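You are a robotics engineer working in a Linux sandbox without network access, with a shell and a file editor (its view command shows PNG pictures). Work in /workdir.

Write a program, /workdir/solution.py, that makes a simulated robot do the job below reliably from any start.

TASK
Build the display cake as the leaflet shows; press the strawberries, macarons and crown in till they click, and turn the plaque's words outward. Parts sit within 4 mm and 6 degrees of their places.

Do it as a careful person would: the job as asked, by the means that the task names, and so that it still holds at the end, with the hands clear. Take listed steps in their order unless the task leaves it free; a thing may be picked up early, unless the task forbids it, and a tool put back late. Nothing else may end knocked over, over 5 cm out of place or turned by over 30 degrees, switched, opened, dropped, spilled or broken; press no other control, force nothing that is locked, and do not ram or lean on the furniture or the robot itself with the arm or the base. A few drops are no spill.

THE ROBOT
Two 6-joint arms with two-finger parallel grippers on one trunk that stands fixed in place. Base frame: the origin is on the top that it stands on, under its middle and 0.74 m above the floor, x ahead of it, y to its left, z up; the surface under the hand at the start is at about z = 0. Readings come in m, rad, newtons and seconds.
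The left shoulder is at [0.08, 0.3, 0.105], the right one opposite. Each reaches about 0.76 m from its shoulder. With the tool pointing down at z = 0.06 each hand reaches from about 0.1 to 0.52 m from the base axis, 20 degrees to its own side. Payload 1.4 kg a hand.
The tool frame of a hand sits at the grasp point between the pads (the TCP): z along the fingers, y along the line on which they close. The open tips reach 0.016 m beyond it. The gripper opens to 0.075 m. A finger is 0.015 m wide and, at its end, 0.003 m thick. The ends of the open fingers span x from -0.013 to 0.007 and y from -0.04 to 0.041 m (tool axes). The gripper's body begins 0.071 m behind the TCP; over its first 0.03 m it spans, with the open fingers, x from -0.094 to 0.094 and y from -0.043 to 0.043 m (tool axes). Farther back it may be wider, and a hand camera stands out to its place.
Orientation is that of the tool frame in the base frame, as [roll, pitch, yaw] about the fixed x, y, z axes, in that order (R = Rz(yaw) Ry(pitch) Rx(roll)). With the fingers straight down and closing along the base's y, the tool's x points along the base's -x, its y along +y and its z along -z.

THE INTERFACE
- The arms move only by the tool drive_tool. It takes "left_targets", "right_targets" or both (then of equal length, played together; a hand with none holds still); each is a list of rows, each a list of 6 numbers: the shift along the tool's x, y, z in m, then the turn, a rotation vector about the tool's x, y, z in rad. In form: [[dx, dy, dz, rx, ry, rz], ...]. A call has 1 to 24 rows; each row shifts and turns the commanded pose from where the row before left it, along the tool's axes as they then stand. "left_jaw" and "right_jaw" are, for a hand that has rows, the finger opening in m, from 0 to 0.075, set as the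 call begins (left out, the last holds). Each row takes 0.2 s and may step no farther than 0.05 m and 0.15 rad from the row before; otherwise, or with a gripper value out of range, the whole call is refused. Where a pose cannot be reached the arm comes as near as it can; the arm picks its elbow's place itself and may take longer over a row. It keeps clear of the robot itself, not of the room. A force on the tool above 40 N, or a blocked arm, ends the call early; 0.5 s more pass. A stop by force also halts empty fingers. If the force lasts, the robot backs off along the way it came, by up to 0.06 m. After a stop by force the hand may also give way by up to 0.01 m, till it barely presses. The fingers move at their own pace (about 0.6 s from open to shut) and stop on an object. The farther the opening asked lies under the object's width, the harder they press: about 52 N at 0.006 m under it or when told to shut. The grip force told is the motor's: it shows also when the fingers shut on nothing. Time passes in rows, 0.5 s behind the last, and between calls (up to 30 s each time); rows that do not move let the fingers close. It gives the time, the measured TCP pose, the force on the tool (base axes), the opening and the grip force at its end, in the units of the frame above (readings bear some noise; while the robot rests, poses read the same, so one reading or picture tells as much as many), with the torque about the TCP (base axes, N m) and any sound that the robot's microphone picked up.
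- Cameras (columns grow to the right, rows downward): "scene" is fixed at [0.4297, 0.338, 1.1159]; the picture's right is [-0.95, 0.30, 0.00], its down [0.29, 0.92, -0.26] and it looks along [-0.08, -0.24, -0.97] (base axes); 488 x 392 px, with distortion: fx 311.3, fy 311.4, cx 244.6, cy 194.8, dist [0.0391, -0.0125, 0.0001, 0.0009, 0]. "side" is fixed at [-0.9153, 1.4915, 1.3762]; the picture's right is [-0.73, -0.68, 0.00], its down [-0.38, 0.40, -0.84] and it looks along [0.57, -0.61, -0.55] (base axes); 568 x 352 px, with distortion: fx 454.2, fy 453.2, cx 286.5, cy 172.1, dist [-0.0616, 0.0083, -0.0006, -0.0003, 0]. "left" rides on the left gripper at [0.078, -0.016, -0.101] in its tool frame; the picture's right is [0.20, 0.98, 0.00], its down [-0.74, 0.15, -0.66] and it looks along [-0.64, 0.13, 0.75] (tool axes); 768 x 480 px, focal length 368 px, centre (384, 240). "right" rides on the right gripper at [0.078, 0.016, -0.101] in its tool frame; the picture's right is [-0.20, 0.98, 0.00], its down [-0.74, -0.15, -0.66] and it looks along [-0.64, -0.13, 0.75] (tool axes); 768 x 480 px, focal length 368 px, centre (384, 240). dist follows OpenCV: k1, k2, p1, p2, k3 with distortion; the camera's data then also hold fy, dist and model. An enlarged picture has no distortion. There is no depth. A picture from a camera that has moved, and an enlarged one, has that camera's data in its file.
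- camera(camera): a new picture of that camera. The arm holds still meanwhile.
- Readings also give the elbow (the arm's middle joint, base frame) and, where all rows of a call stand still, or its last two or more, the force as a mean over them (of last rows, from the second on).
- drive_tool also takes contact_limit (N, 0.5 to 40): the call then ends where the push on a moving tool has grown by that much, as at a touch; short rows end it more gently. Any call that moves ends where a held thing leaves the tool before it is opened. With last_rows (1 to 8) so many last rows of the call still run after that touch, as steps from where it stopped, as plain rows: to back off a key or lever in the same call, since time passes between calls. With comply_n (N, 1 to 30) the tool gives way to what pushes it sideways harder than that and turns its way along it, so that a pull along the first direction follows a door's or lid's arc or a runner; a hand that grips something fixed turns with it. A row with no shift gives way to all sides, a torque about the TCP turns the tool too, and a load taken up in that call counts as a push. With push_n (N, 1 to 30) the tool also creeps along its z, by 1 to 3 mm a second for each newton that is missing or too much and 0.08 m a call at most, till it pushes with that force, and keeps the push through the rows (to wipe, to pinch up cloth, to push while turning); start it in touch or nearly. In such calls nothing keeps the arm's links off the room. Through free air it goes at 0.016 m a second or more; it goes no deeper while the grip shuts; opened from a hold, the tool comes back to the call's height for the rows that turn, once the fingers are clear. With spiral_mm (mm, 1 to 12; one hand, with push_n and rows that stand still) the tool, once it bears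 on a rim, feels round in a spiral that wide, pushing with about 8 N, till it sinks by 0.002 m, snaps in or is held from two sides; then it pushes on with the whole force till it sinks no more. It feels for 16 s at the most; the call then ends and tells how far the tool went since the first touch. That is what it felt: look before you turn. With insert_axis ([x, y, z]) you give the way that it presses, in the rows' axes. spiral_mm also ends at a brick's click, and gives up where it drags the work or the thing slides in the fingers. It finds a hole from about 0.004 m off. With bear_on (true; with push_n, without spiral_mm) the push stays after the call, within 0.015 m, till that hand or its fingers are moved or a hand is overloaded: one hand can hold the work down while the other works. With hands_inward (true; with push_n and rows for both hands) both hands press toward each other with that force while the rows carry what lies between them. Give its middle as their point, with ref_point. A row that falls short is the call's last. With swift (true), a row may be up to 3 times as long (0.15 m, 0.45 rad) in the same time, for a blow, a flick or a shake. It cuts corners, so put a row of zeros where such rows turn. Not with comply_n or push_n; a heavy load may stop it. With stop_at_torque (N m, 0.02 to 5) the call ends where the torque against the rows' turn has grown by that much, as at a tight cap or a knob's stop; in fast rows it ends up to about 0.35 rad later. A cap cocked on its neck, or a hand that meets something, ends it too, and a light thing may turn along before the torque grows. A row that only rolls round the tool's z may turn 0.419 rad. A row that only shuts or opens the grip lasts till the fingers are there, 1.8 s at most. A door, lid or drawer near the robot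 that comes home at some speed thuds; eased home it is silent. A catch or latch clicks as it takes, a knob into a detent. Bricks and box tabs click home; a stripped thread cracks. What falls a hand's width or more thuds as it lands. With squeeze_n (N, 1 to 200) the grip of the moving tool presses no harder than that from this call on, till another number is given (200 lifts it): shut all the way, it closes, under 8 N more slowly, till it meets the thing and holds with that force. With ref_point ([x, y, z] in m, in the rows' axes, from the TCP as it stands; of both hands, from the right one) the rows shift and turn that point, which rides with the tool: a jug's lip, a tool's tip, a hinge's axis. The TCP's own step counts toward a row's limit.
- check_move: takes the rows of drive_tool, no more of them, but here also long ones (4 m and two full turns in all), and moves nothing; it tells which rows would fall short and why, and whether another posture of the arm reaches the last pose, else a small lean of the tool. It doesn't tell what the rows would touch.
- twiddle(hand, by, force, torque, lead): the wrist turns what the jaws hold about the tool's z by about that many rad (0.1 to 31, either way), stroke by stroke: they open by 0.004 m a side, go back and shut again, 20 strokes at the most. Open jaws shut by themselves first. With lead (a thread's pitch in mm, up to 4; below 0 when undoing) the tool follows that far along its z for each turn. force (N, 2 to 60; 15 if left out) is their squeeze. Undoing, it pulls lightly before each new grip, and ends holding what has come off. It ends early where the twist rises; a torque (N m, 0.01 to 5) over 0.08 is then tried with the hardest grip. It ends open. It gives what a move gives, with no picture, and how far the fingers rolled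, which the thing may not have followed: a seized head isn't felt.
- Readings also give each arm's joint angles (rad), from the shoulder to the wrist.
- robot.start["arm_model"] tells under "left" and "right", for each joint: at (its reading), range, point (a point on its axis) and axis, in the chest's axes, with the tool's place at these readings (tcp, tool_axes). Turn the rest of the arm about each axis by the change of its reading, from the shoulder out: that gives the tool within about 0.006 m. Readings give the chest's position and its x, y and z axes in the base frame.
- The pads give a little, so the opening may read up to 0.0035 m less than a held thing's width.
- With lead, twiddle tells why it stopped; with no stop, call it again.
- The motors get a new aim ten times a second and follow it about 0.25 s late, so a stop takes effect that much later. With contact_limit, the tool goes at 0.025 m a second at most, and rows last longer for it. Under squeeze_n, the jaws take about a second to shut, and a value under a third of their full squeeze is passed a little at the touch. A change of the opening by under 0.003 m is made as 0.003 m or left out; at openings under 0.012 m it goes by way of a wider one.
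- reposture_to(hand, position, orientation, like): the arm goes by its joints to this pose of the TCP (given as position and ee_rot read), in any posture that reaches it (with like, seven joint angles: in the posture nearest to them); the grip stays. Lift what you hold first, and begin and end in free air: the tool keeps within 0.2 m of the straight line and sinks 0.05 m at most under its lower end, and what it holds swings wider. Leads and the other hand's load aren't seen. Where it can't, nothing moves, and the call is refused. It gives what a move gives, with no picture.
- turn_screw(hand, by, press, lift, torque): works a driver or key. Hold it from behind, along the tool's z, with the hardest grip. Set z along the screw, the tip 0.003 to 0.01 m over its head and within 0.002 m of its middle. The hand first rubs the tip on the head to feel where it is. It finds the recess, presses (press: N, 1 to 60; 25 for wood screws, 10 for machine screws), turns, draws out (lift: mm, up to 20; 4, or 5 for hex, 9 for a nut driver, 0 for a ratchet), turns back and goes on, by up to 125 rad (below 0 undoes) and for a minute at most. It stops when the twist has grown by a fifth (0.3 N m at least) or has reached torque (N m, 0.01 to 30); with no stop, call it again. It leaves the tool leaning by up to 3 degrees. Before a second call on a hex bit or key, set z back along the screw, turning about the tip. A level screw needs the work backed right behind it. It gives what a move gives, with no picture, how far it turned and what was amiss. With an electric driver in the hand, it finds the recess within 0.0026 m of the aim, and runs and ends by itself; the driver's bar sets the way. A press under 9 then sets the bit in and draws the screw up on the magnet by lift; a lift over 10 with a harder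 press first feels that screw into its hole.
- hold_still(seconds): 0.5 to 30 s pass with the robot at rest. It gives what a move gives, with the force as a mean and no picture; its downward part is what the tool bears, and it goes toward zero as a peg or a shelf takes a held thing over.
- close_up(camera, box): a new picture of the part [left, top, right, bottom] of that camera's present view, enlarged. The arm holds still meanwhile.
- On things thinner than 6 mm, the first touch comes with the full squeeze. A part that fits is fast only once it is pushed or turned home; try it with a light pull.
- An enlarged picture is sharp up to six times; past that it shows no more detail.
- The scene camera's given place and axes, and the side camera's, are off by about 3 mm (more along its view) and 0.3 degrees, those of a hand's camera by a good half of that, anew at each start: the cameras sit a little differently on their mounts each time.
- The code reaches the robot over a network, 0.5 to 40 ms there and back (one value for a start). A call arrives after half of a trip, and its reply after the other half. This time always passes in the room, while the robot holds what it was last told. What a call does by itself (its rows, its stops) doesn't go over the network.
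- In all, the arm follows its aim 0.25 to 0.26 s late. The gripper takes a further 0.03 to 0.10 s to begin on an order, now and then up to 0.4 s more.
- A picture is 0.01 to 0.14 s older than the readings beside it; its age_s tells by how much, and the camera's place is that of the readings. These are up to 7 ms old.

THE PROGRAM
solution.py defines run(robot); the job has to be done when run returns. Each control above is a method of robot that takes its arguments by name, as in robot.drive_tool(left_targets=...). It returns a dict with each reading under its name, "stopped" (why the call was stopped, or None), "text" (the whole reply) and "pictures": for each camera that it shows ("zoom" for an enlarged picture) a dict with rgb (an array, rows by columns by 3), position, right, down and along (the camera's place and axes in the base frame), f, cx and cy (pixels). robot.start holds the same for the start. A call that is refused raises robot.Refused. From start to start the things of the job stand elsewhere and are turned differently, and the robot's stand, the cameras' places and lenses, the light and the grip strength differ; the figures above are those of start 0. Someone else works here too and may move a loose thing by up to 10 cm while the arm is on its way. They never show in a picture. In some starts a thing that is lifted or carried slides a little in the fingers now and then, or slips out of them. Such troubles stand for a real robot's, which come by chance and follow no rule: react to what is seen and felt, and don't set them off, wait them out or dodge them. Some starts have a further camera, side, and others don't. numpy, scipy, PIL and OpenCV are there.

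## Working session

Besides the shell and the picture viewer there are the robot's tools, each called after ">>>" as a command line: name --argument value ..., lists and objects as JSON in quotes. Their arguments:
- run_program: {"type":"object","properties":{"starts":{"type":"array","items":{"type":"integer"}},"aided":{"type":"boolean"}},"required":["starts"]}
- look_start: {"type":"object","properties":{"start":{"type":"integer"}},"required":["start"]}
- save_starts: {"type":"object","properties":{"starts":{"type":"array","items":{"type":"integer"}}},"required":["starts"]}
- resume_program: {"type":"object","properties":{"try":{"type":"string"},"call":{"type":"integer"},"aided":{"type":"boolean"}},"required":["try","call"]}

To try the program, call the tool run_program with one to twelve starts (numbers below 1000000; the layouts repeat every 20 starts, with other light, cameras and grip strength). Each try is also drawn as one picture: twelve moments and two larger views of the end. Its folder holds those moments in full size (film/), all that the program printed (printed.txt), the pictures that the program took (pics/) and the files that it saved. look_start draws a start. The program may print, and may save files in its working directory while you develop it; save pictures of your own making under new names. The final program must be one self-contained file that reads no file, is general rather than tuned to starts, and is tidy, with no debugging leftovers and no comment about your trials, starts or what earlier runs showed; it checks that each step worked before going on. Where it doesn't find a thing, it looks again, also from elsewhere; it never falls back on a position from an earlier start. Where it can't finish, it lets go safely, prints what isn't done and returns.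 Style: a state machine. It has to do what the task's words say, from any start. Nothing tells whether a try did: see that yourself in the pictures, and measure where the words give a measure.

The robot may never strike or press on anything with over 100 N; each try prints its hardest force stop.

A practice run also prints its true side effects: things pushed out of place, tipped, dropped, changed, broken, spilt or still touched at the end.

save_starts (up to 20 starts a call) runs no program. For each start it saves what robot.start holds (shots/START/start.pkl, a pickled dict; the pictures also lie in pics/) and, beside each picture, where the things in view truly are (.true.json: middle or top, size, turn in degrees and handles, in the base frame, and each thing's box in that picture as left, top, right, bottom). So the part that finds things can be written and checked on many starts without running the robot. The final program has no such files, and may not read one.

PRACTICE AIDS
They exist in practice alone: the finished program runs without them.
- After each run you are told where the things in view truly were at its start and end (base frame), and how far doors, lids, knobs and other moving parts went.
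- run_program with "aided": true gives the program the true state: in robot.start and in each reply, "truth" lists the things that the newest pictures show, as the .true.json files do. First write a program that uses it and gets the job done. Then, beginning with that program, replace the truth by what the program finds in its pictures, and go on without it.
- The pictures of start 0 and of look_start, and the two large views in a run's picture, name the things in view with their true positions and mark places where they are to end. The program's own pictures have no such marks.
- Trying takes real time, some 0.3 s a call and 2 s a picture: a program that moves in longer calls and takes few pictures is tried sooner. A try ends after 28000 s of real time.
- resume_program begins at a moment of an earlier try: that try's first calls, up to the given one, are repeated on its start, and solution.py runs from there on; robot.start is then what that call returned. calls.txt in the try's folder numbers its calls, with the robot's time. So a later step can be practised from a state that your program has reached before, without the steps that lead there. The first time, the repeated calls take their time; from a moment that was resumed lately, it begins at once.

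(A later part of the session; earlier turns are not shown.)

View /workdir/view/a.png

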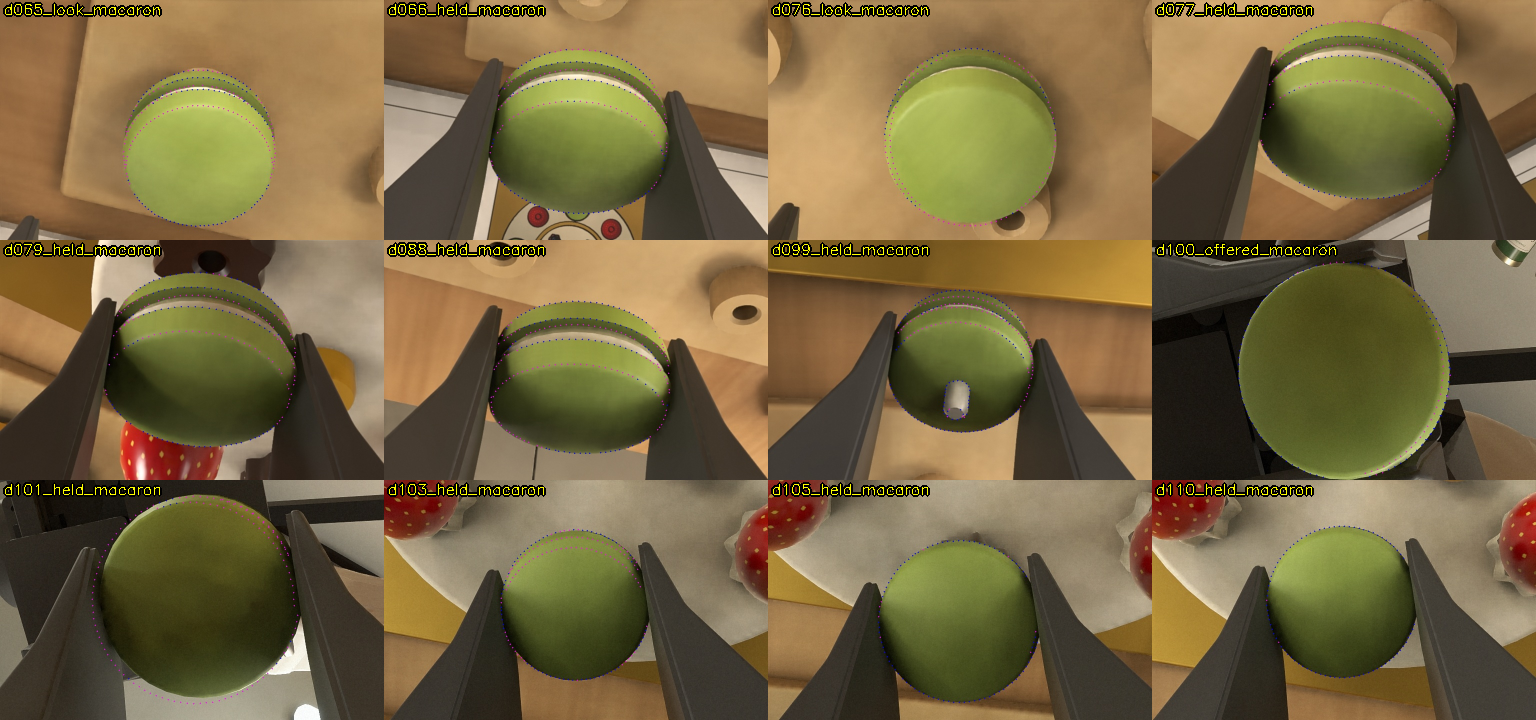

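```bash
cd /workdir; wc -l src/*.py dev/*.py; ls runs
```

```text
   215 src/a_geometry.py
   206 src/b_shapes.py
   424 src/c_vision.py
   237 src/d_world.py
   278 src/e_arms.py
   317 src/f_planning.py
   260 src/g_looking.py
   349 src/h_job.py
    17 dev/base0.py
    23 dev/bot.py
    54 dev/collect1.py
    39 dev/collect2.py
   125 dev/debug.py
    53 dev/exp1.py
    50 dev/exp2.py
    69 dev/k0.py
    51 dev/lib.py
    16 dev/mont.py
    31 dev/t1.py
    46 dev/t10.py
     4 dev/t11.py
    17 dev/t12.py
    21 dev/t13.py
    29 dev/t14.py
    27 dev/t15.py
     5 dev/t16.py
    15 dev/t17.py
    58 dev/t18.py
     6 dev/t19.py
    20 dev/t2.py
    15 dev/t20.py
     9 dev/t21.py
     8 dev/t22.py
     7 dev/t23.py
    25 dev/t24.py
    17 dev/t25.py
    15 dev/t26.py
    34 dev/t27.py
    33 dev/t28.py
    14 dev/t3.py
    22 dev/t4.py
     7 dev/t5.py
    17 dev/t6.py
    50 dev/t7.py
    12 dev/t8.py
    11 dev/t9.py
  3358 total
002_start8
003_start8
004_start8
005_start0
005_start1
005_start2
005_start3
005_start4
005_start5
005_start6
005_start7
005_start8
005_start9
006_start10
006_start11
006_start12
006_start13
006_start14
006_start15
006_start16
006_start17
006_start18
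006_start19
007_start0
007_start4
007_start8
008_start8
009_start12
009_start18
010_start0
011_start0
012_start0
```

```bash
cd /workdir; cat src/a_geometry.py src/b_shapes.py
```

```text
import enum
import functools
import itertools

import cv2
import numpy as np
from scipy import ndimage
from scipy.optimize import least_squares
from scipy.sparse.csgraph import dijkstra
from scipy.spatial import ConvexHull
from scipy.spatial.distance import cdist
from scipy.spatial.transform import Rotation

# ---------------------------------------------------------------- geometry

UP = np.array([0.0, 0.0, 1.0])
HANDS = ("left", "right")
SIDE = {"left": 1.0, "right": -1.0}
OTHER = {"left": "right", "right": "left"}


def rot(axis, angle):
    """Rotation matrices about a coordinate axis; angle may be an array."""
    angle = np.asarray(angle, float)
    i, j = (axis + 1) % 3, (axis + 2) % 3
    R = np.zeros(angle.shape + (3, 3))
    R[..., axis, axis] = 1
    R[..., i, i] = R[..., j, j] = np.cos(angle)
    R[..., j, i] = np.sin(angle)
    R[..., i, j] = -np.sin(angle)
    return R


def frame(R=np.eye(3), p=np.zeros(3)):
    R, p = np.asarray(R, float), np.asarray(p, float)
    T = np.zeros(np.broadcast_shapes(R.shape[:-2], p.shape[:-1]) + (4, 4))
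    T[..., :3, :3], T[..., :3, 3], T[..., 3, 3] = R, p, 1
    return T


def inverse(T):
    Rt = np.swapaxes(T[..., :3, :3], -1, -2)
    return frame(Rt, -(Rt @ T[..., :3, 3:])[..., 0])


def apply(T, points):
    """Points (n, 3) or one point, carried by one pose or by a stack of poses."""
    points = np.asarray(points, float)
    if points.ndim == 1:
        return T[..., :3, :3] @ points + T[..., :3, 3]
    return points @ np.swapaxes(T[..., :3, :3], -1, -2) + T[..., None, :3, 3]


def shifted(T, step):
    """Poses moved by a step given in base axes."""
    T = T.copy()
    T[..., :3, 3] += step
    return T


def unit(v):
    v = np.asarray(v, float)
    return v / np.maximum(np.linalg.norm(v, axis=-1, keepdims=True), 1e-12)


def turn(rotvec):
    return Rotation.from_rotvec(np.array(rotvec, float)).as_matrix()


def rotvec(R):
    return Rotation.from_matrix(R).as_rotvec()


def angle_between(a, b):
    return np.arccos(np.clip(np.sum(unit(a) * unit(b), axis=-1), -1, 1))


def swing(a, b):
    """The smallest rotation that takes direction a to direction b."""
    axis = np.cross(a, b)
    if np.linalg.norm(axis) < 1e-9:
        axis = np.cross(a, [0.6, 0.8, 0.01])
    return turn(unit(axis) * angle_between(a, b))


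def axis_frame(position, axis):
    return frame(swing(UP, axis), position)


def nudged(T, x):
    """A pose shifted by x[:3] and turned about its own origin by x[3:], both in outer axes."""
    return frame(turn(x[3:6]) @ T[:3, :3], T[:3, 3] + x[:3])


def difference(A, B):
    """The six numbers that nudge pose B onto pose A."""
    return np.r_[A[:3, 3] - B[:3, 3], rotvec(A[:3, :3] @ B[:3, :3].T)]


def yaw_of(T):
    return np.arctan2(T[1, 0], T[0, 0])


def ring(radius, count, start=0.0, z=0.0):
    a = start + 2 * np.pi * np.arange(count) / count
    return np.c_[radius * np.cos(a), radius * np.sin(a), np.full(count, z)]


# ---------------------------------------------------------------- kinematics
# Joint vectors are (yaw, shoulder, elbow, wrist pitch, wrist yaw, roll), alike for both arms.

UPPER_ARM, FOREARM, WRIST_LINK = 0.264, np.array([0.245, 0.0, 0.06]), 0.074
WRIST_IN_TOOL = np.array([-0.044, 0.0, -0.1663])
TOOL_AT_ZERO = np.array([[0.0, 0, 1], [0, 1, 0], [-1, 0, 0]])
JOINT_LOW = np.array([-2.2, -1.535, 0.035, -1.535, -1.535, -2.059])
JOINT_HIGH = np.array([2.2, 2.059, 3.054, 1.535, 1.535, 2.059])


def arm_base(hand):
    return np.array([0.06, 0.3 * SIDE[hand], 0.105])


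def link_frames(hand, q):
    """Frames of the upper arm, the forearm, the wrist link and the tool."""
    q = np.asarray(q, float)
    yaw = rot(2, q[..., 0])
    upper = frame(yaw @ rot(1, q[..., 1]), arm_base(hand) + yaw @ [0.02, 0, 0])
    fore = frame(yaw @ rot(1, q[..., 1] + q[..., 2] - np.pi / 2), apply(upper, [0, 0, UPPER_ARM]))
    wrist = frame(fore[..., :3, :3] @ rot(1, q[..., 3]), apply(fore, FOREARM))
    R = wrist[..., :3, :3] @ rot(2, q[..., 4]) @ rot(0, q[..., 5]) @ TOOL_AT_ZERO
    return upper, fore, wrist, frame(R, apply(wrist, [WRIST_LINK, 0, 0]) - R @ WRIST_IN_TOOL)


def forward(hand, q):
    return link_frames(hand, q)[3]


def joints_for(hand, T):
    """Joint vectors for tool poses; NaN where the pose is out of reach."""
    R = T[..., :3, :3]
    w = T[..., :3, 3] + R @ WRIST_IN_TOOL - arm_base(hand)
    yaw = np.arctan2(w[..., 1], w[..., 0])
    M = rot(2, -yaw) @ R @ TOOL_AT_ZERO.T
    pitch = np.arctan2(-M[..., 2, 0], M[..., 0, 0])
    r = np.hypot(w[..., 0], w[..., 1]) - 0.02 - WRIST_LINK * np.cos(pitch)
    z = w[..., 2] + WRIST_LINK * np.sin(pitch)
    chord = np.linalg.norm(FOREARM)
    c = (r * r + z * z - UPPER_ARM ** 2 - chord ** 2) / (2 * UPPER_ARM * chord)
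    bend = np.arccos(np.where(np.abs(c) < 1, c, np.nan))
    shoulder = np.arctan2(r, z) - np.arctan2(chord * np.sin(bend), UPPER_ARM + chord * np.cos(bend))
    elbow = bend + np.arctan2(FOREARM[2], FOREARM[0])
    return np.stack([yaw, shoulder, elbow, pitch - shoulder - elbow + np.pi / 2,
                     np.arcsin(np.clip(M[..., 1, 0], -1, 1)), np.arctan2(-M[..., 1, 2], M[..., 1, 1])], -1)


def joint_room(q):
    """The least distance (rad) from a joint's end, a stretched elbow or the wrist's singularity."""
    room = np.minimum(q - JOINT_LOW, JOINT_HIGH - q)
    room[..., 2] = np.minimum(room[..., 2], q[..., 2] - 0.5)
    room[..., 4] -= 0.2
    return np.nan_to_num(room.min(-1), nan=-1.0)


def read_joints(reply, hand):
    j, s = reply[hand + "_joint angles"], SIDE[hand]
    return np.array([-s * j[0], j[1], j[3], j[4], s * (j[5] - np.pi / 2), -s * j[6]])


def read_tool(reply, hand):
    return frame(Rotation.from_euler("xyz", reply[hand + "_ee_rot"]).as_matrix(), reply[hand + "_position"])


# ---------------------------------------------------------------- the robot's shape, as spheres

# Along the finger: z, least x, most x, thickness.
FINGER_OUTLINE = np.array([[15.5, -5, 7, 3], [0, -17, 7, 5], [-10, -25, 7, 7], [-20, -34, 7, 11], [-30, -44, 7, 15],
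                           [-40, -56, 7, 20], [-50, -76, 8, 25], [-56, -95, 8, 28], [-71, -95, 8, 28]]) / 1000


def finger_spheres():
    """Spheres (x, y, z, radius) filling one finger whose pad is the plane y = 0."""
    spheres = []
    for z in np.array([14, 11, 7.5, 3.5, -1, -6, -12, -19, -27, -36, -46, -60]) / 1000:
        low, high, thick = (np.interp(-z, -FINGER_OUTLINE[:, 0], FINGER_OUTLINE[:, k]) for k in (1, 2, 3))
        r = thick / 2
        count = int(np.clip(np.ceil((high - low - thick) / max(1.3 * thick, 0.005)) + 1, 3, 5))
        spheres += [(x, r, z, r * 1.1) for x in np.linspace(low + r, high - r, count)]
    return np.array(spheres)


FINGER = finger_spheres()
PALM = np.array([(x, y, -0.078, 0.016) for x in (-0.081, -0.056, -0.031, -0.005) for y in (-0.03, 0, 0.03)]
                + [(-0.044, 0, z, 0.033) for z in (-0.103, -0.135, -0.166)] + [(-0.078, 0, -0.098, 0.02)])


def hand_spheres(hand, opening):
    y = -0.016 * SIDE[hand]
    stalk = [(x, y * (x + 0.044) / 0.129, -0.122 + 0.11 * x, 0.009) for x in (-0.005, 0.012, 0.029, 0.046, 0.063)]
    finger = FINGER + [0, opening / 2, 0, 0]
    return np.vstack([finger, finger * [1, -1, 1, 1], PALM, stalk, [(0.085, 1.1 * y, -0.11, 0.019)]])


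LINK_SPHERES = (np.array([(0, 0, z, r) for z, r in ((0.09, 0.04), (0.15, 0.04), (0.21, 0.045), (0.264, 0.052))]),
                np.array([(x, 0, 0.06, r) for x, r in ((0.02, 0.048), (0.08, 0.04), (0.135, 0.036), (0.19, 0.036),
                                                      (0.245, 0.042))]),
                np.array([(0.03, 0, 0.035, 0.035), (0.074, 0, 0.05, 0.042)]))


def arm_spheres(hand, q, opening, load=None):
    """Centres (..., n, 3) and radii of the hand, its load and, last, the links."""
    frames = link_frames(hand, q)
    carried = hand_spheres(hand, opening) if load is None else np.vstack([hand_spheres(hand, opening), load])
    groups = [(frames[3], carried)] + list(zip(frames, LINK_SPHERES))
    return (np.concatenate([apply(T, s[:, :3]) for T, s in groups], -2),
            np.concatenate([s[:, 3] for _, s in groups]))


# ---------------------------------------------------------------- shapes of the things
# A shape is a list of convex pieces, each of one colour. Dimensions are in millimetres here.

COLOURS = WHITE, RED, GREEN, BLUE, PINK, BROWN, GOLD, SPONGE, PLYWOOD, TABLE, DARK, UNKNOWN = range(12)


class Shape:
    """Convex pieces, with what is needed to cast rays at them and to trace their outlines."""

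    def __init__(self, pieces, spacing=0.0015):
        self.pieces, edges = [], []
        for index, (points, colour) in enumerate(pieces):
            points = np.asarray(points, float) / 1000
            hull = ConvexHull(points)
            planes = hull.equations[np.unique(hull.equations.round(6), axis=0, return_index=True)[1]]
            centre = points.mean(0)
            self.pieces.append((points, planes, centre, np.linalg.norm(points - centre, axis=1).max(), colour))
            face, corner = np.nonzero(hull.neighbors > np.arange(len(hull.simplices))[:, None])
            n1, n2 = hull.equations[face, :3], hull.equations[hull.neighbors[face, corner], :3]
            a, b = (points[hull.simplices[face, (corner + k) % 3]] for k in (1, 2))
            for i in np.nonzero(np.sum(n1 * n2, 1) < 1 - 1e-7)[0]:
                count = int(np.ceil(np.linalg.norm(b[i] - a[i]) / spacing))
                step = (b[i] - a[i]) / count
                edges += [np.r_[a[i] + (k + 0.5) * step, step, n1[i], n2[i], index] for k in range(count)]
        edges = np.array(edges)
        self.edge_at, self.edge_step, self.edge_n1, self.edge_n2 = (edges[:, k:k + 3] for k in (0, 3, 6, 9))
        self.edge_piece = edges[:, 12].astype(int)
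        self.edge_sharp = np.sum(self.edge_n1 * self.edge_n2, 1) < 0.68
        self.colours = np.array([piece[4] for piece in self.pieces])
        self.piece_centres = np.array([piece[2] for piece in self.pieces])
        self.points = np.vstack([piece[0] for piece in self.pieces])
        self.centre = (self.points.min(0) + self.points.max(0)) / 2
        self.radius = np.linalg.norm(self.points - self.centre, axis=1).max()

    def cast(self, origin, directions):
        """For unit rays in the shape's frame: the distance to the first piece met, and its index."""
        nearest, which = np.full(len(directions), np.inf), np.full(len(directions), -1)
        for index, (_, planes, centre, radius, _) in enumerate(self.pieces):
            offset = centre - origin
            rays = np.nonzero((directions @ offset) ** 2 > offset @ offset - radius ** 2)[0]
            if not len(rays):
                continue
            slope = directions[rays] @ planes[:, :3].T
            t = -(planes[:, :3] @ origin + planes[:, 3]) / np.where(np.abs(slope) < 1e-9, 1e-9, slope)
            enter, leave = np.where(slope < 0, t, -np.inf).max(1), np.where(slope >= 0, t, np.inf).min(1)
            hit = (enter < leave) & (enter > 0) & (enter < nearest[rays])
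            nearest[rays[hit]], which[rays[hit]] = enter[hit], index
        return nearest, which


def lathe(profile, sides=24, at=(0, 0)):
    """Corner points of a solid of revolution, from (radius, z) pairs."""
    grow = np.pi / sides / np.sin(np.pi / sides)
    return np.vstack([ring(r * grow, sides, 0, z) for r, z in profile]) + [at[0], at[1], 0]


def drum(radius, low, high, sides=24, at=(0, 0)):
    return lathe([(radius, low), (radius, high)], sides, at)


def prism(radius, sides, start, low, high, at=(0, 0)):
    return np.vstack([ring(radius, sides, start, z) for z in (low, high)]) + [at[0], at[1], 0]


def block(x, y, z):
    return np.array([(a, b, c) for a in x for b in y for c in z], float)


def rosette(radius, low, high, colour, at=(0, 0)):
    return [(prism(radius, 4, start, low, high, at), colour) for start in (0, np.pi / 4)]


def hole(radius, z, at=(0, 0)):
    return drum(radius, z - 0.5, z + 0.02, 16, at), DARK


def layers(radius, z):
    """A round cake: sponge, cream, jam, cream, sponge and icing, between the heights z."""
    pieces = [(drum(radius - 0.8, z[k], z[k + 1], 56), colour) for k, colour in enumerate((SPONGE, WHITE, RED, WHITE, SPONGE))]
    return pieces + [(lathe([(radius, z[5]), (radius, z[6] - 1.5), (radius - 1.5, z[6])], 56), WHITE)]


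CAKE_TOP, ROSETTE_TOP, SOCKET_TOP, HOLDER_TOP, HOLDER_X = 66.0, 78.0, 75.6, 17.0, -142.2
CHOCOLATE_ROSETTES, CREAM_ROSETTES, GOLD_SOCKETS = ring(77, 4), ring(77, 4, np.pi / 4), ring(36, 4, np.pi / 4)


def cake_shape():
    """The cake's frame stands on the table under its middle, with x pointing away from the plaque's holder."""
    pieces = [(block((-160, 110), (-120, 120), (0, 8)), GOLD),
              (block((HOLDER_X - 8, HOLDER_X + 8), (-32.8, 32.8), (8, HOLDER_TOP)), WHITE)]
    pieces += layers(100, (8, 24.5, 30, 32, 37.5, 54.5, CAKE_TOP))
    for at in CHOCOLATE_ROSETTES:
        pieces += rosette(14.2, CAKE_TOP, ROSETTE_TOP, BROWN, at)
    for at in CREAM_ROSETTES:
        pieces += rosette(14.2, CAKE_TOP, ROSETTE_TOP, WHITE, at)
    for at in GOLD_SOCKETS:
        pieces.append((drum(10.5, CAKE_TOP, SOCKET_TOP, 24, at), GOLD))
    return Shape(pieces, 0.003)


CAKE = cake_shape()


BOARD_TOP, BOSS_TOP = 10.0, 20.0
SMALL_BOSSES = [(70, 390), (70, 325), (70, 261), (70, 197), (-10, 387), (-10, 324), (-10, 261), (-10, 199), (-106, 222)]
PILLAR_BOSSES = [(80, -197), (80, -260), (80, -322), (80, -385)]
CANDLE_BOSSES = [(-140, -395.5), (-100, -348.5), (-45, -395.5), (-5, -348.5)]
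PLAQUE_RACK = (-105, 340)


def station_shape():
    """The table with its two parts boards. The frame lies between the boards, with x towards the leaflet."""
    pieces = [(block((-330, 333), (-525, 525), (-20, 0)), TABLE)]
    pieces += [(block((-166, 114), (160 * s, 420 * s), (0, BOARD_TOP)), PLYWOOD) for s in (1, -1)]
    for places, bore in ((SMALL_BOSSES, 3.5), (PILLAR_BOSSES, 5.5)):
        for at in places:
            pieces += [(drum(11, BOARD_TOP, BOSS_TOP, 16, at), PLYWOOD), hole(bore, BOSS_TOP, at)]
    pieces.append((np.vstack([block((x, x + 3), (100, 520), (z,)) for x, z in ((134, 1), (287, 271))]), WHITE))
    return Shape(pieces, 0.004)


STATION = station_shape()

TIER_TOP, KNOB_TOP, PINK_TOP, PINK_ROSETTES = 52.0, 81.0, 66.0, ring(36, 4, np.pi / 4)


def tier_pieces():
    pieces = [(drum(56, 9, 12, 48), GOLD)] + layers(50, (12, 23, 26.5, 28.5, 32, 43, TIER_TOP))
    pieces += rosette(14.4, TIER_TOP, KNOB_TOP, WHITE) + [hole(3.2, KNOB_TOP)]
    return pieces + [(drum(8.2, TIER_TOP, PINK_TOP, 12, at), PINK) for at in PINK_ROSETTES]


def peg(radius, length):
    return lathe([(0.65 * radius, -length), (radius, 0.4 * radius - length), (radius, 0)], 16), WHITE


def pillar_pieces():
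    lower = [peg(5, 8), (drum(9, 0, 4), WHITE)]
    return lower + [(drum(7.4, 4, 51, 16), WHITE)] + [(p * [1, 1, -1] + [0, 0, 55], c) for p, c in lower]


def macaron_pieces():
    shell = lathe([(12.3, 0), (18, 3), (19, 8)], 32)
    return [peg(3, 9), (shell, GREEN), (drum(17, 8, 13, 32), WHITE), (shell * [1, 1, -1] + [0, 0, 21], GREEN)]


class Kind:
    """A sort of part. Its frame has z along its axis and the origin on the face that it is seated on.

    drums: (radius, low, high) of the cylinders that enclose it.
    grips: (z, width, turn about its axis in degrees) of the ways in which the fingers may pinch it.
    rests: the tilts, in degrees, at which it can lie or stand by itself.
    entry: how deep it goes into its seat. period: the turn that leaves it looking the same, 0 for any.
    """

    def __init__(self, name, pieces, colour, drums, grips, rests, entry, count=4, period=0.0, reversible=False, clicks=False):
        self.name, self.shape, self.colour, self.count = name, Shape(pieces), colour, count
        self.drums, self.rests, self.entry = np.array(drums) / 1000, np.radians(rests), entry / 1000
        self.grips = np.array(grips) * [0.001, 0.001, np.pi / 180]
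        self.period, self.reversible, self.clicks = period, reversible, clicks
        self.low, self.high = self.shape.points[:, 2].min(), self.shape.points[:, 2].max()


STRAWBERRY = Kind("strawberry", [peg(3, 9), (lathe([(9, 0), (13.5, 3), (15, 10), (13.8, 18), (9.7, 27.6), (4, 34)], 32), RED)],
                  RED, [(3, -9, 0), (15, 0, 18), (13, 18, 26), (9, 26, 34)], [(10, 30, 0)], (0, 90, 106), 9, clicks=True)
MACARON = Kind("macaron", macaron_pieces(), GREEN, [(3, -9, 0), (19, 0, 21)], [(10.5, 38, 0)], (0, 38, 90, 157, 180), 9,
               clicks=True)
PILLAR = Kind("pillar", pillar_pieces(), WHITE, [(5, -8, 63), (7.5, 0, 55), (9, 0, 4), (9, 51, 55)],
              [(24, 15, 0), (32, 15, 0), (53, 18, 0)], (0, 88), 8, reversible=True)
TIER = Kind("tier", tier_pieces(), PINK, [(56, 0, 12), (50, 12, TIER_TOP), (13.5, TIER_TOP, KNOB_TOP)],
            [(70, 27, 22.5), (70, 27, 67.5)], (0,), 8, count=1, period=np.pi / 2)
CROWN = Kind("crown", [peg(3, 9), (drum(13, 0, 11), GOLD), (lathe([(13.5, 11), (15.5, 15), (15.5, 18)]), GOLD)],
             GOLD, [(3, -9, 0), (13, 0, 11), (15.5, 11, 23)], [(13, 31, 0)], (0, 45, 90, 180), 9, count=1, clicks=True)
CANDLE = Kind("candle", [(lathe([(2.8, 0), (3.6, 1), (3.6, 48), (2, 52)], 16), BLUE), (drum(0.6, 52, 57, 6), WHITE)],
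              BLUE, [(3.6, 0, 57)], [(32, 7.2, 0), (40, 7.2, 0)], (0, 90), 12)
PLAQUE = Kind("plaque", [(block((-3, 3), (-28, 28), (0, 40)), BROWN)], BROWN, [(28, 0, 40)],
              [(28, 6, 90), (28, 6, 270), (28, 56, 0), (28, 56, 180)], (0, 90), 8, count=1, period=np.pi)
KINDS = (STRAWBERRY, MACARON, PILLAR, TIER, CROWN, CANDLE, PLAQUE)

# The seats in the cake's frame, in the order of the leaflet's steps. The plaque's words are on its -x face.
TIER_FOOT = SOCKET_TOP + 55
SEATS = ([(STRAWBERRY, x, y, ROSETTE_TOP) for x, y, _ in CREAM_ROSETTES]
         + [(MACARON, x, y, ROSETTE_TOP) for x, y, _ in CHOCOLATE_ROSETTES]
         + [(PILLAR, x, y, SOCKET_TOP) for x, y, _ in GOLD_SOCKETS]
         + [(TIER, 0, 0, TIER_FOOT), (CROWN, 0, 0, TIER_FOOT + KNOB_TOP)]
         + [(CANDLE, x, y, TIER_FOOT + PINK_TOP - 12) for x, y, _ in PINK_ROSETTES]
         + [(PLAQUE, HOLDER_X, 0, HOLDER_TOP - 8)])


def finger_shape():
    pieces = []
    for rows in (FINGER_OUTLINE[:4], FINGER_OUTLINE[3:6], FINGER_OUTLINE[5:7], FINGER_OUTLINE[6:]):
        pieces.append((np.vstack([block((low, high), (0, thick), (z,)) for z, low, high, thick in rows * 1000]), DARK))
    return pieces


FINGER_SHAPES = (Shape(finger_shape(), 0.003), Shape([(p * [1, -1, 1], c) for p, c in finger_shape()], 0.003))
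PALM_SHAPE = Shape([(block((-95, 9), (-66, 66), (-90, -64)), DARK), (drum(30, -200, -90, 12, (-44, 0)), DARK)], 0.02)


def hand_bodies(tool, opening):
    """The hand as (shape, pose) pairs."""
    return [(shape, tool @ frame(p=[0, sign * opening / 2, 0])) for shape, sign in zip(FINGER_SHAPES, (1, -1))] + [
        (PALM_SHAPE, tool)]
```

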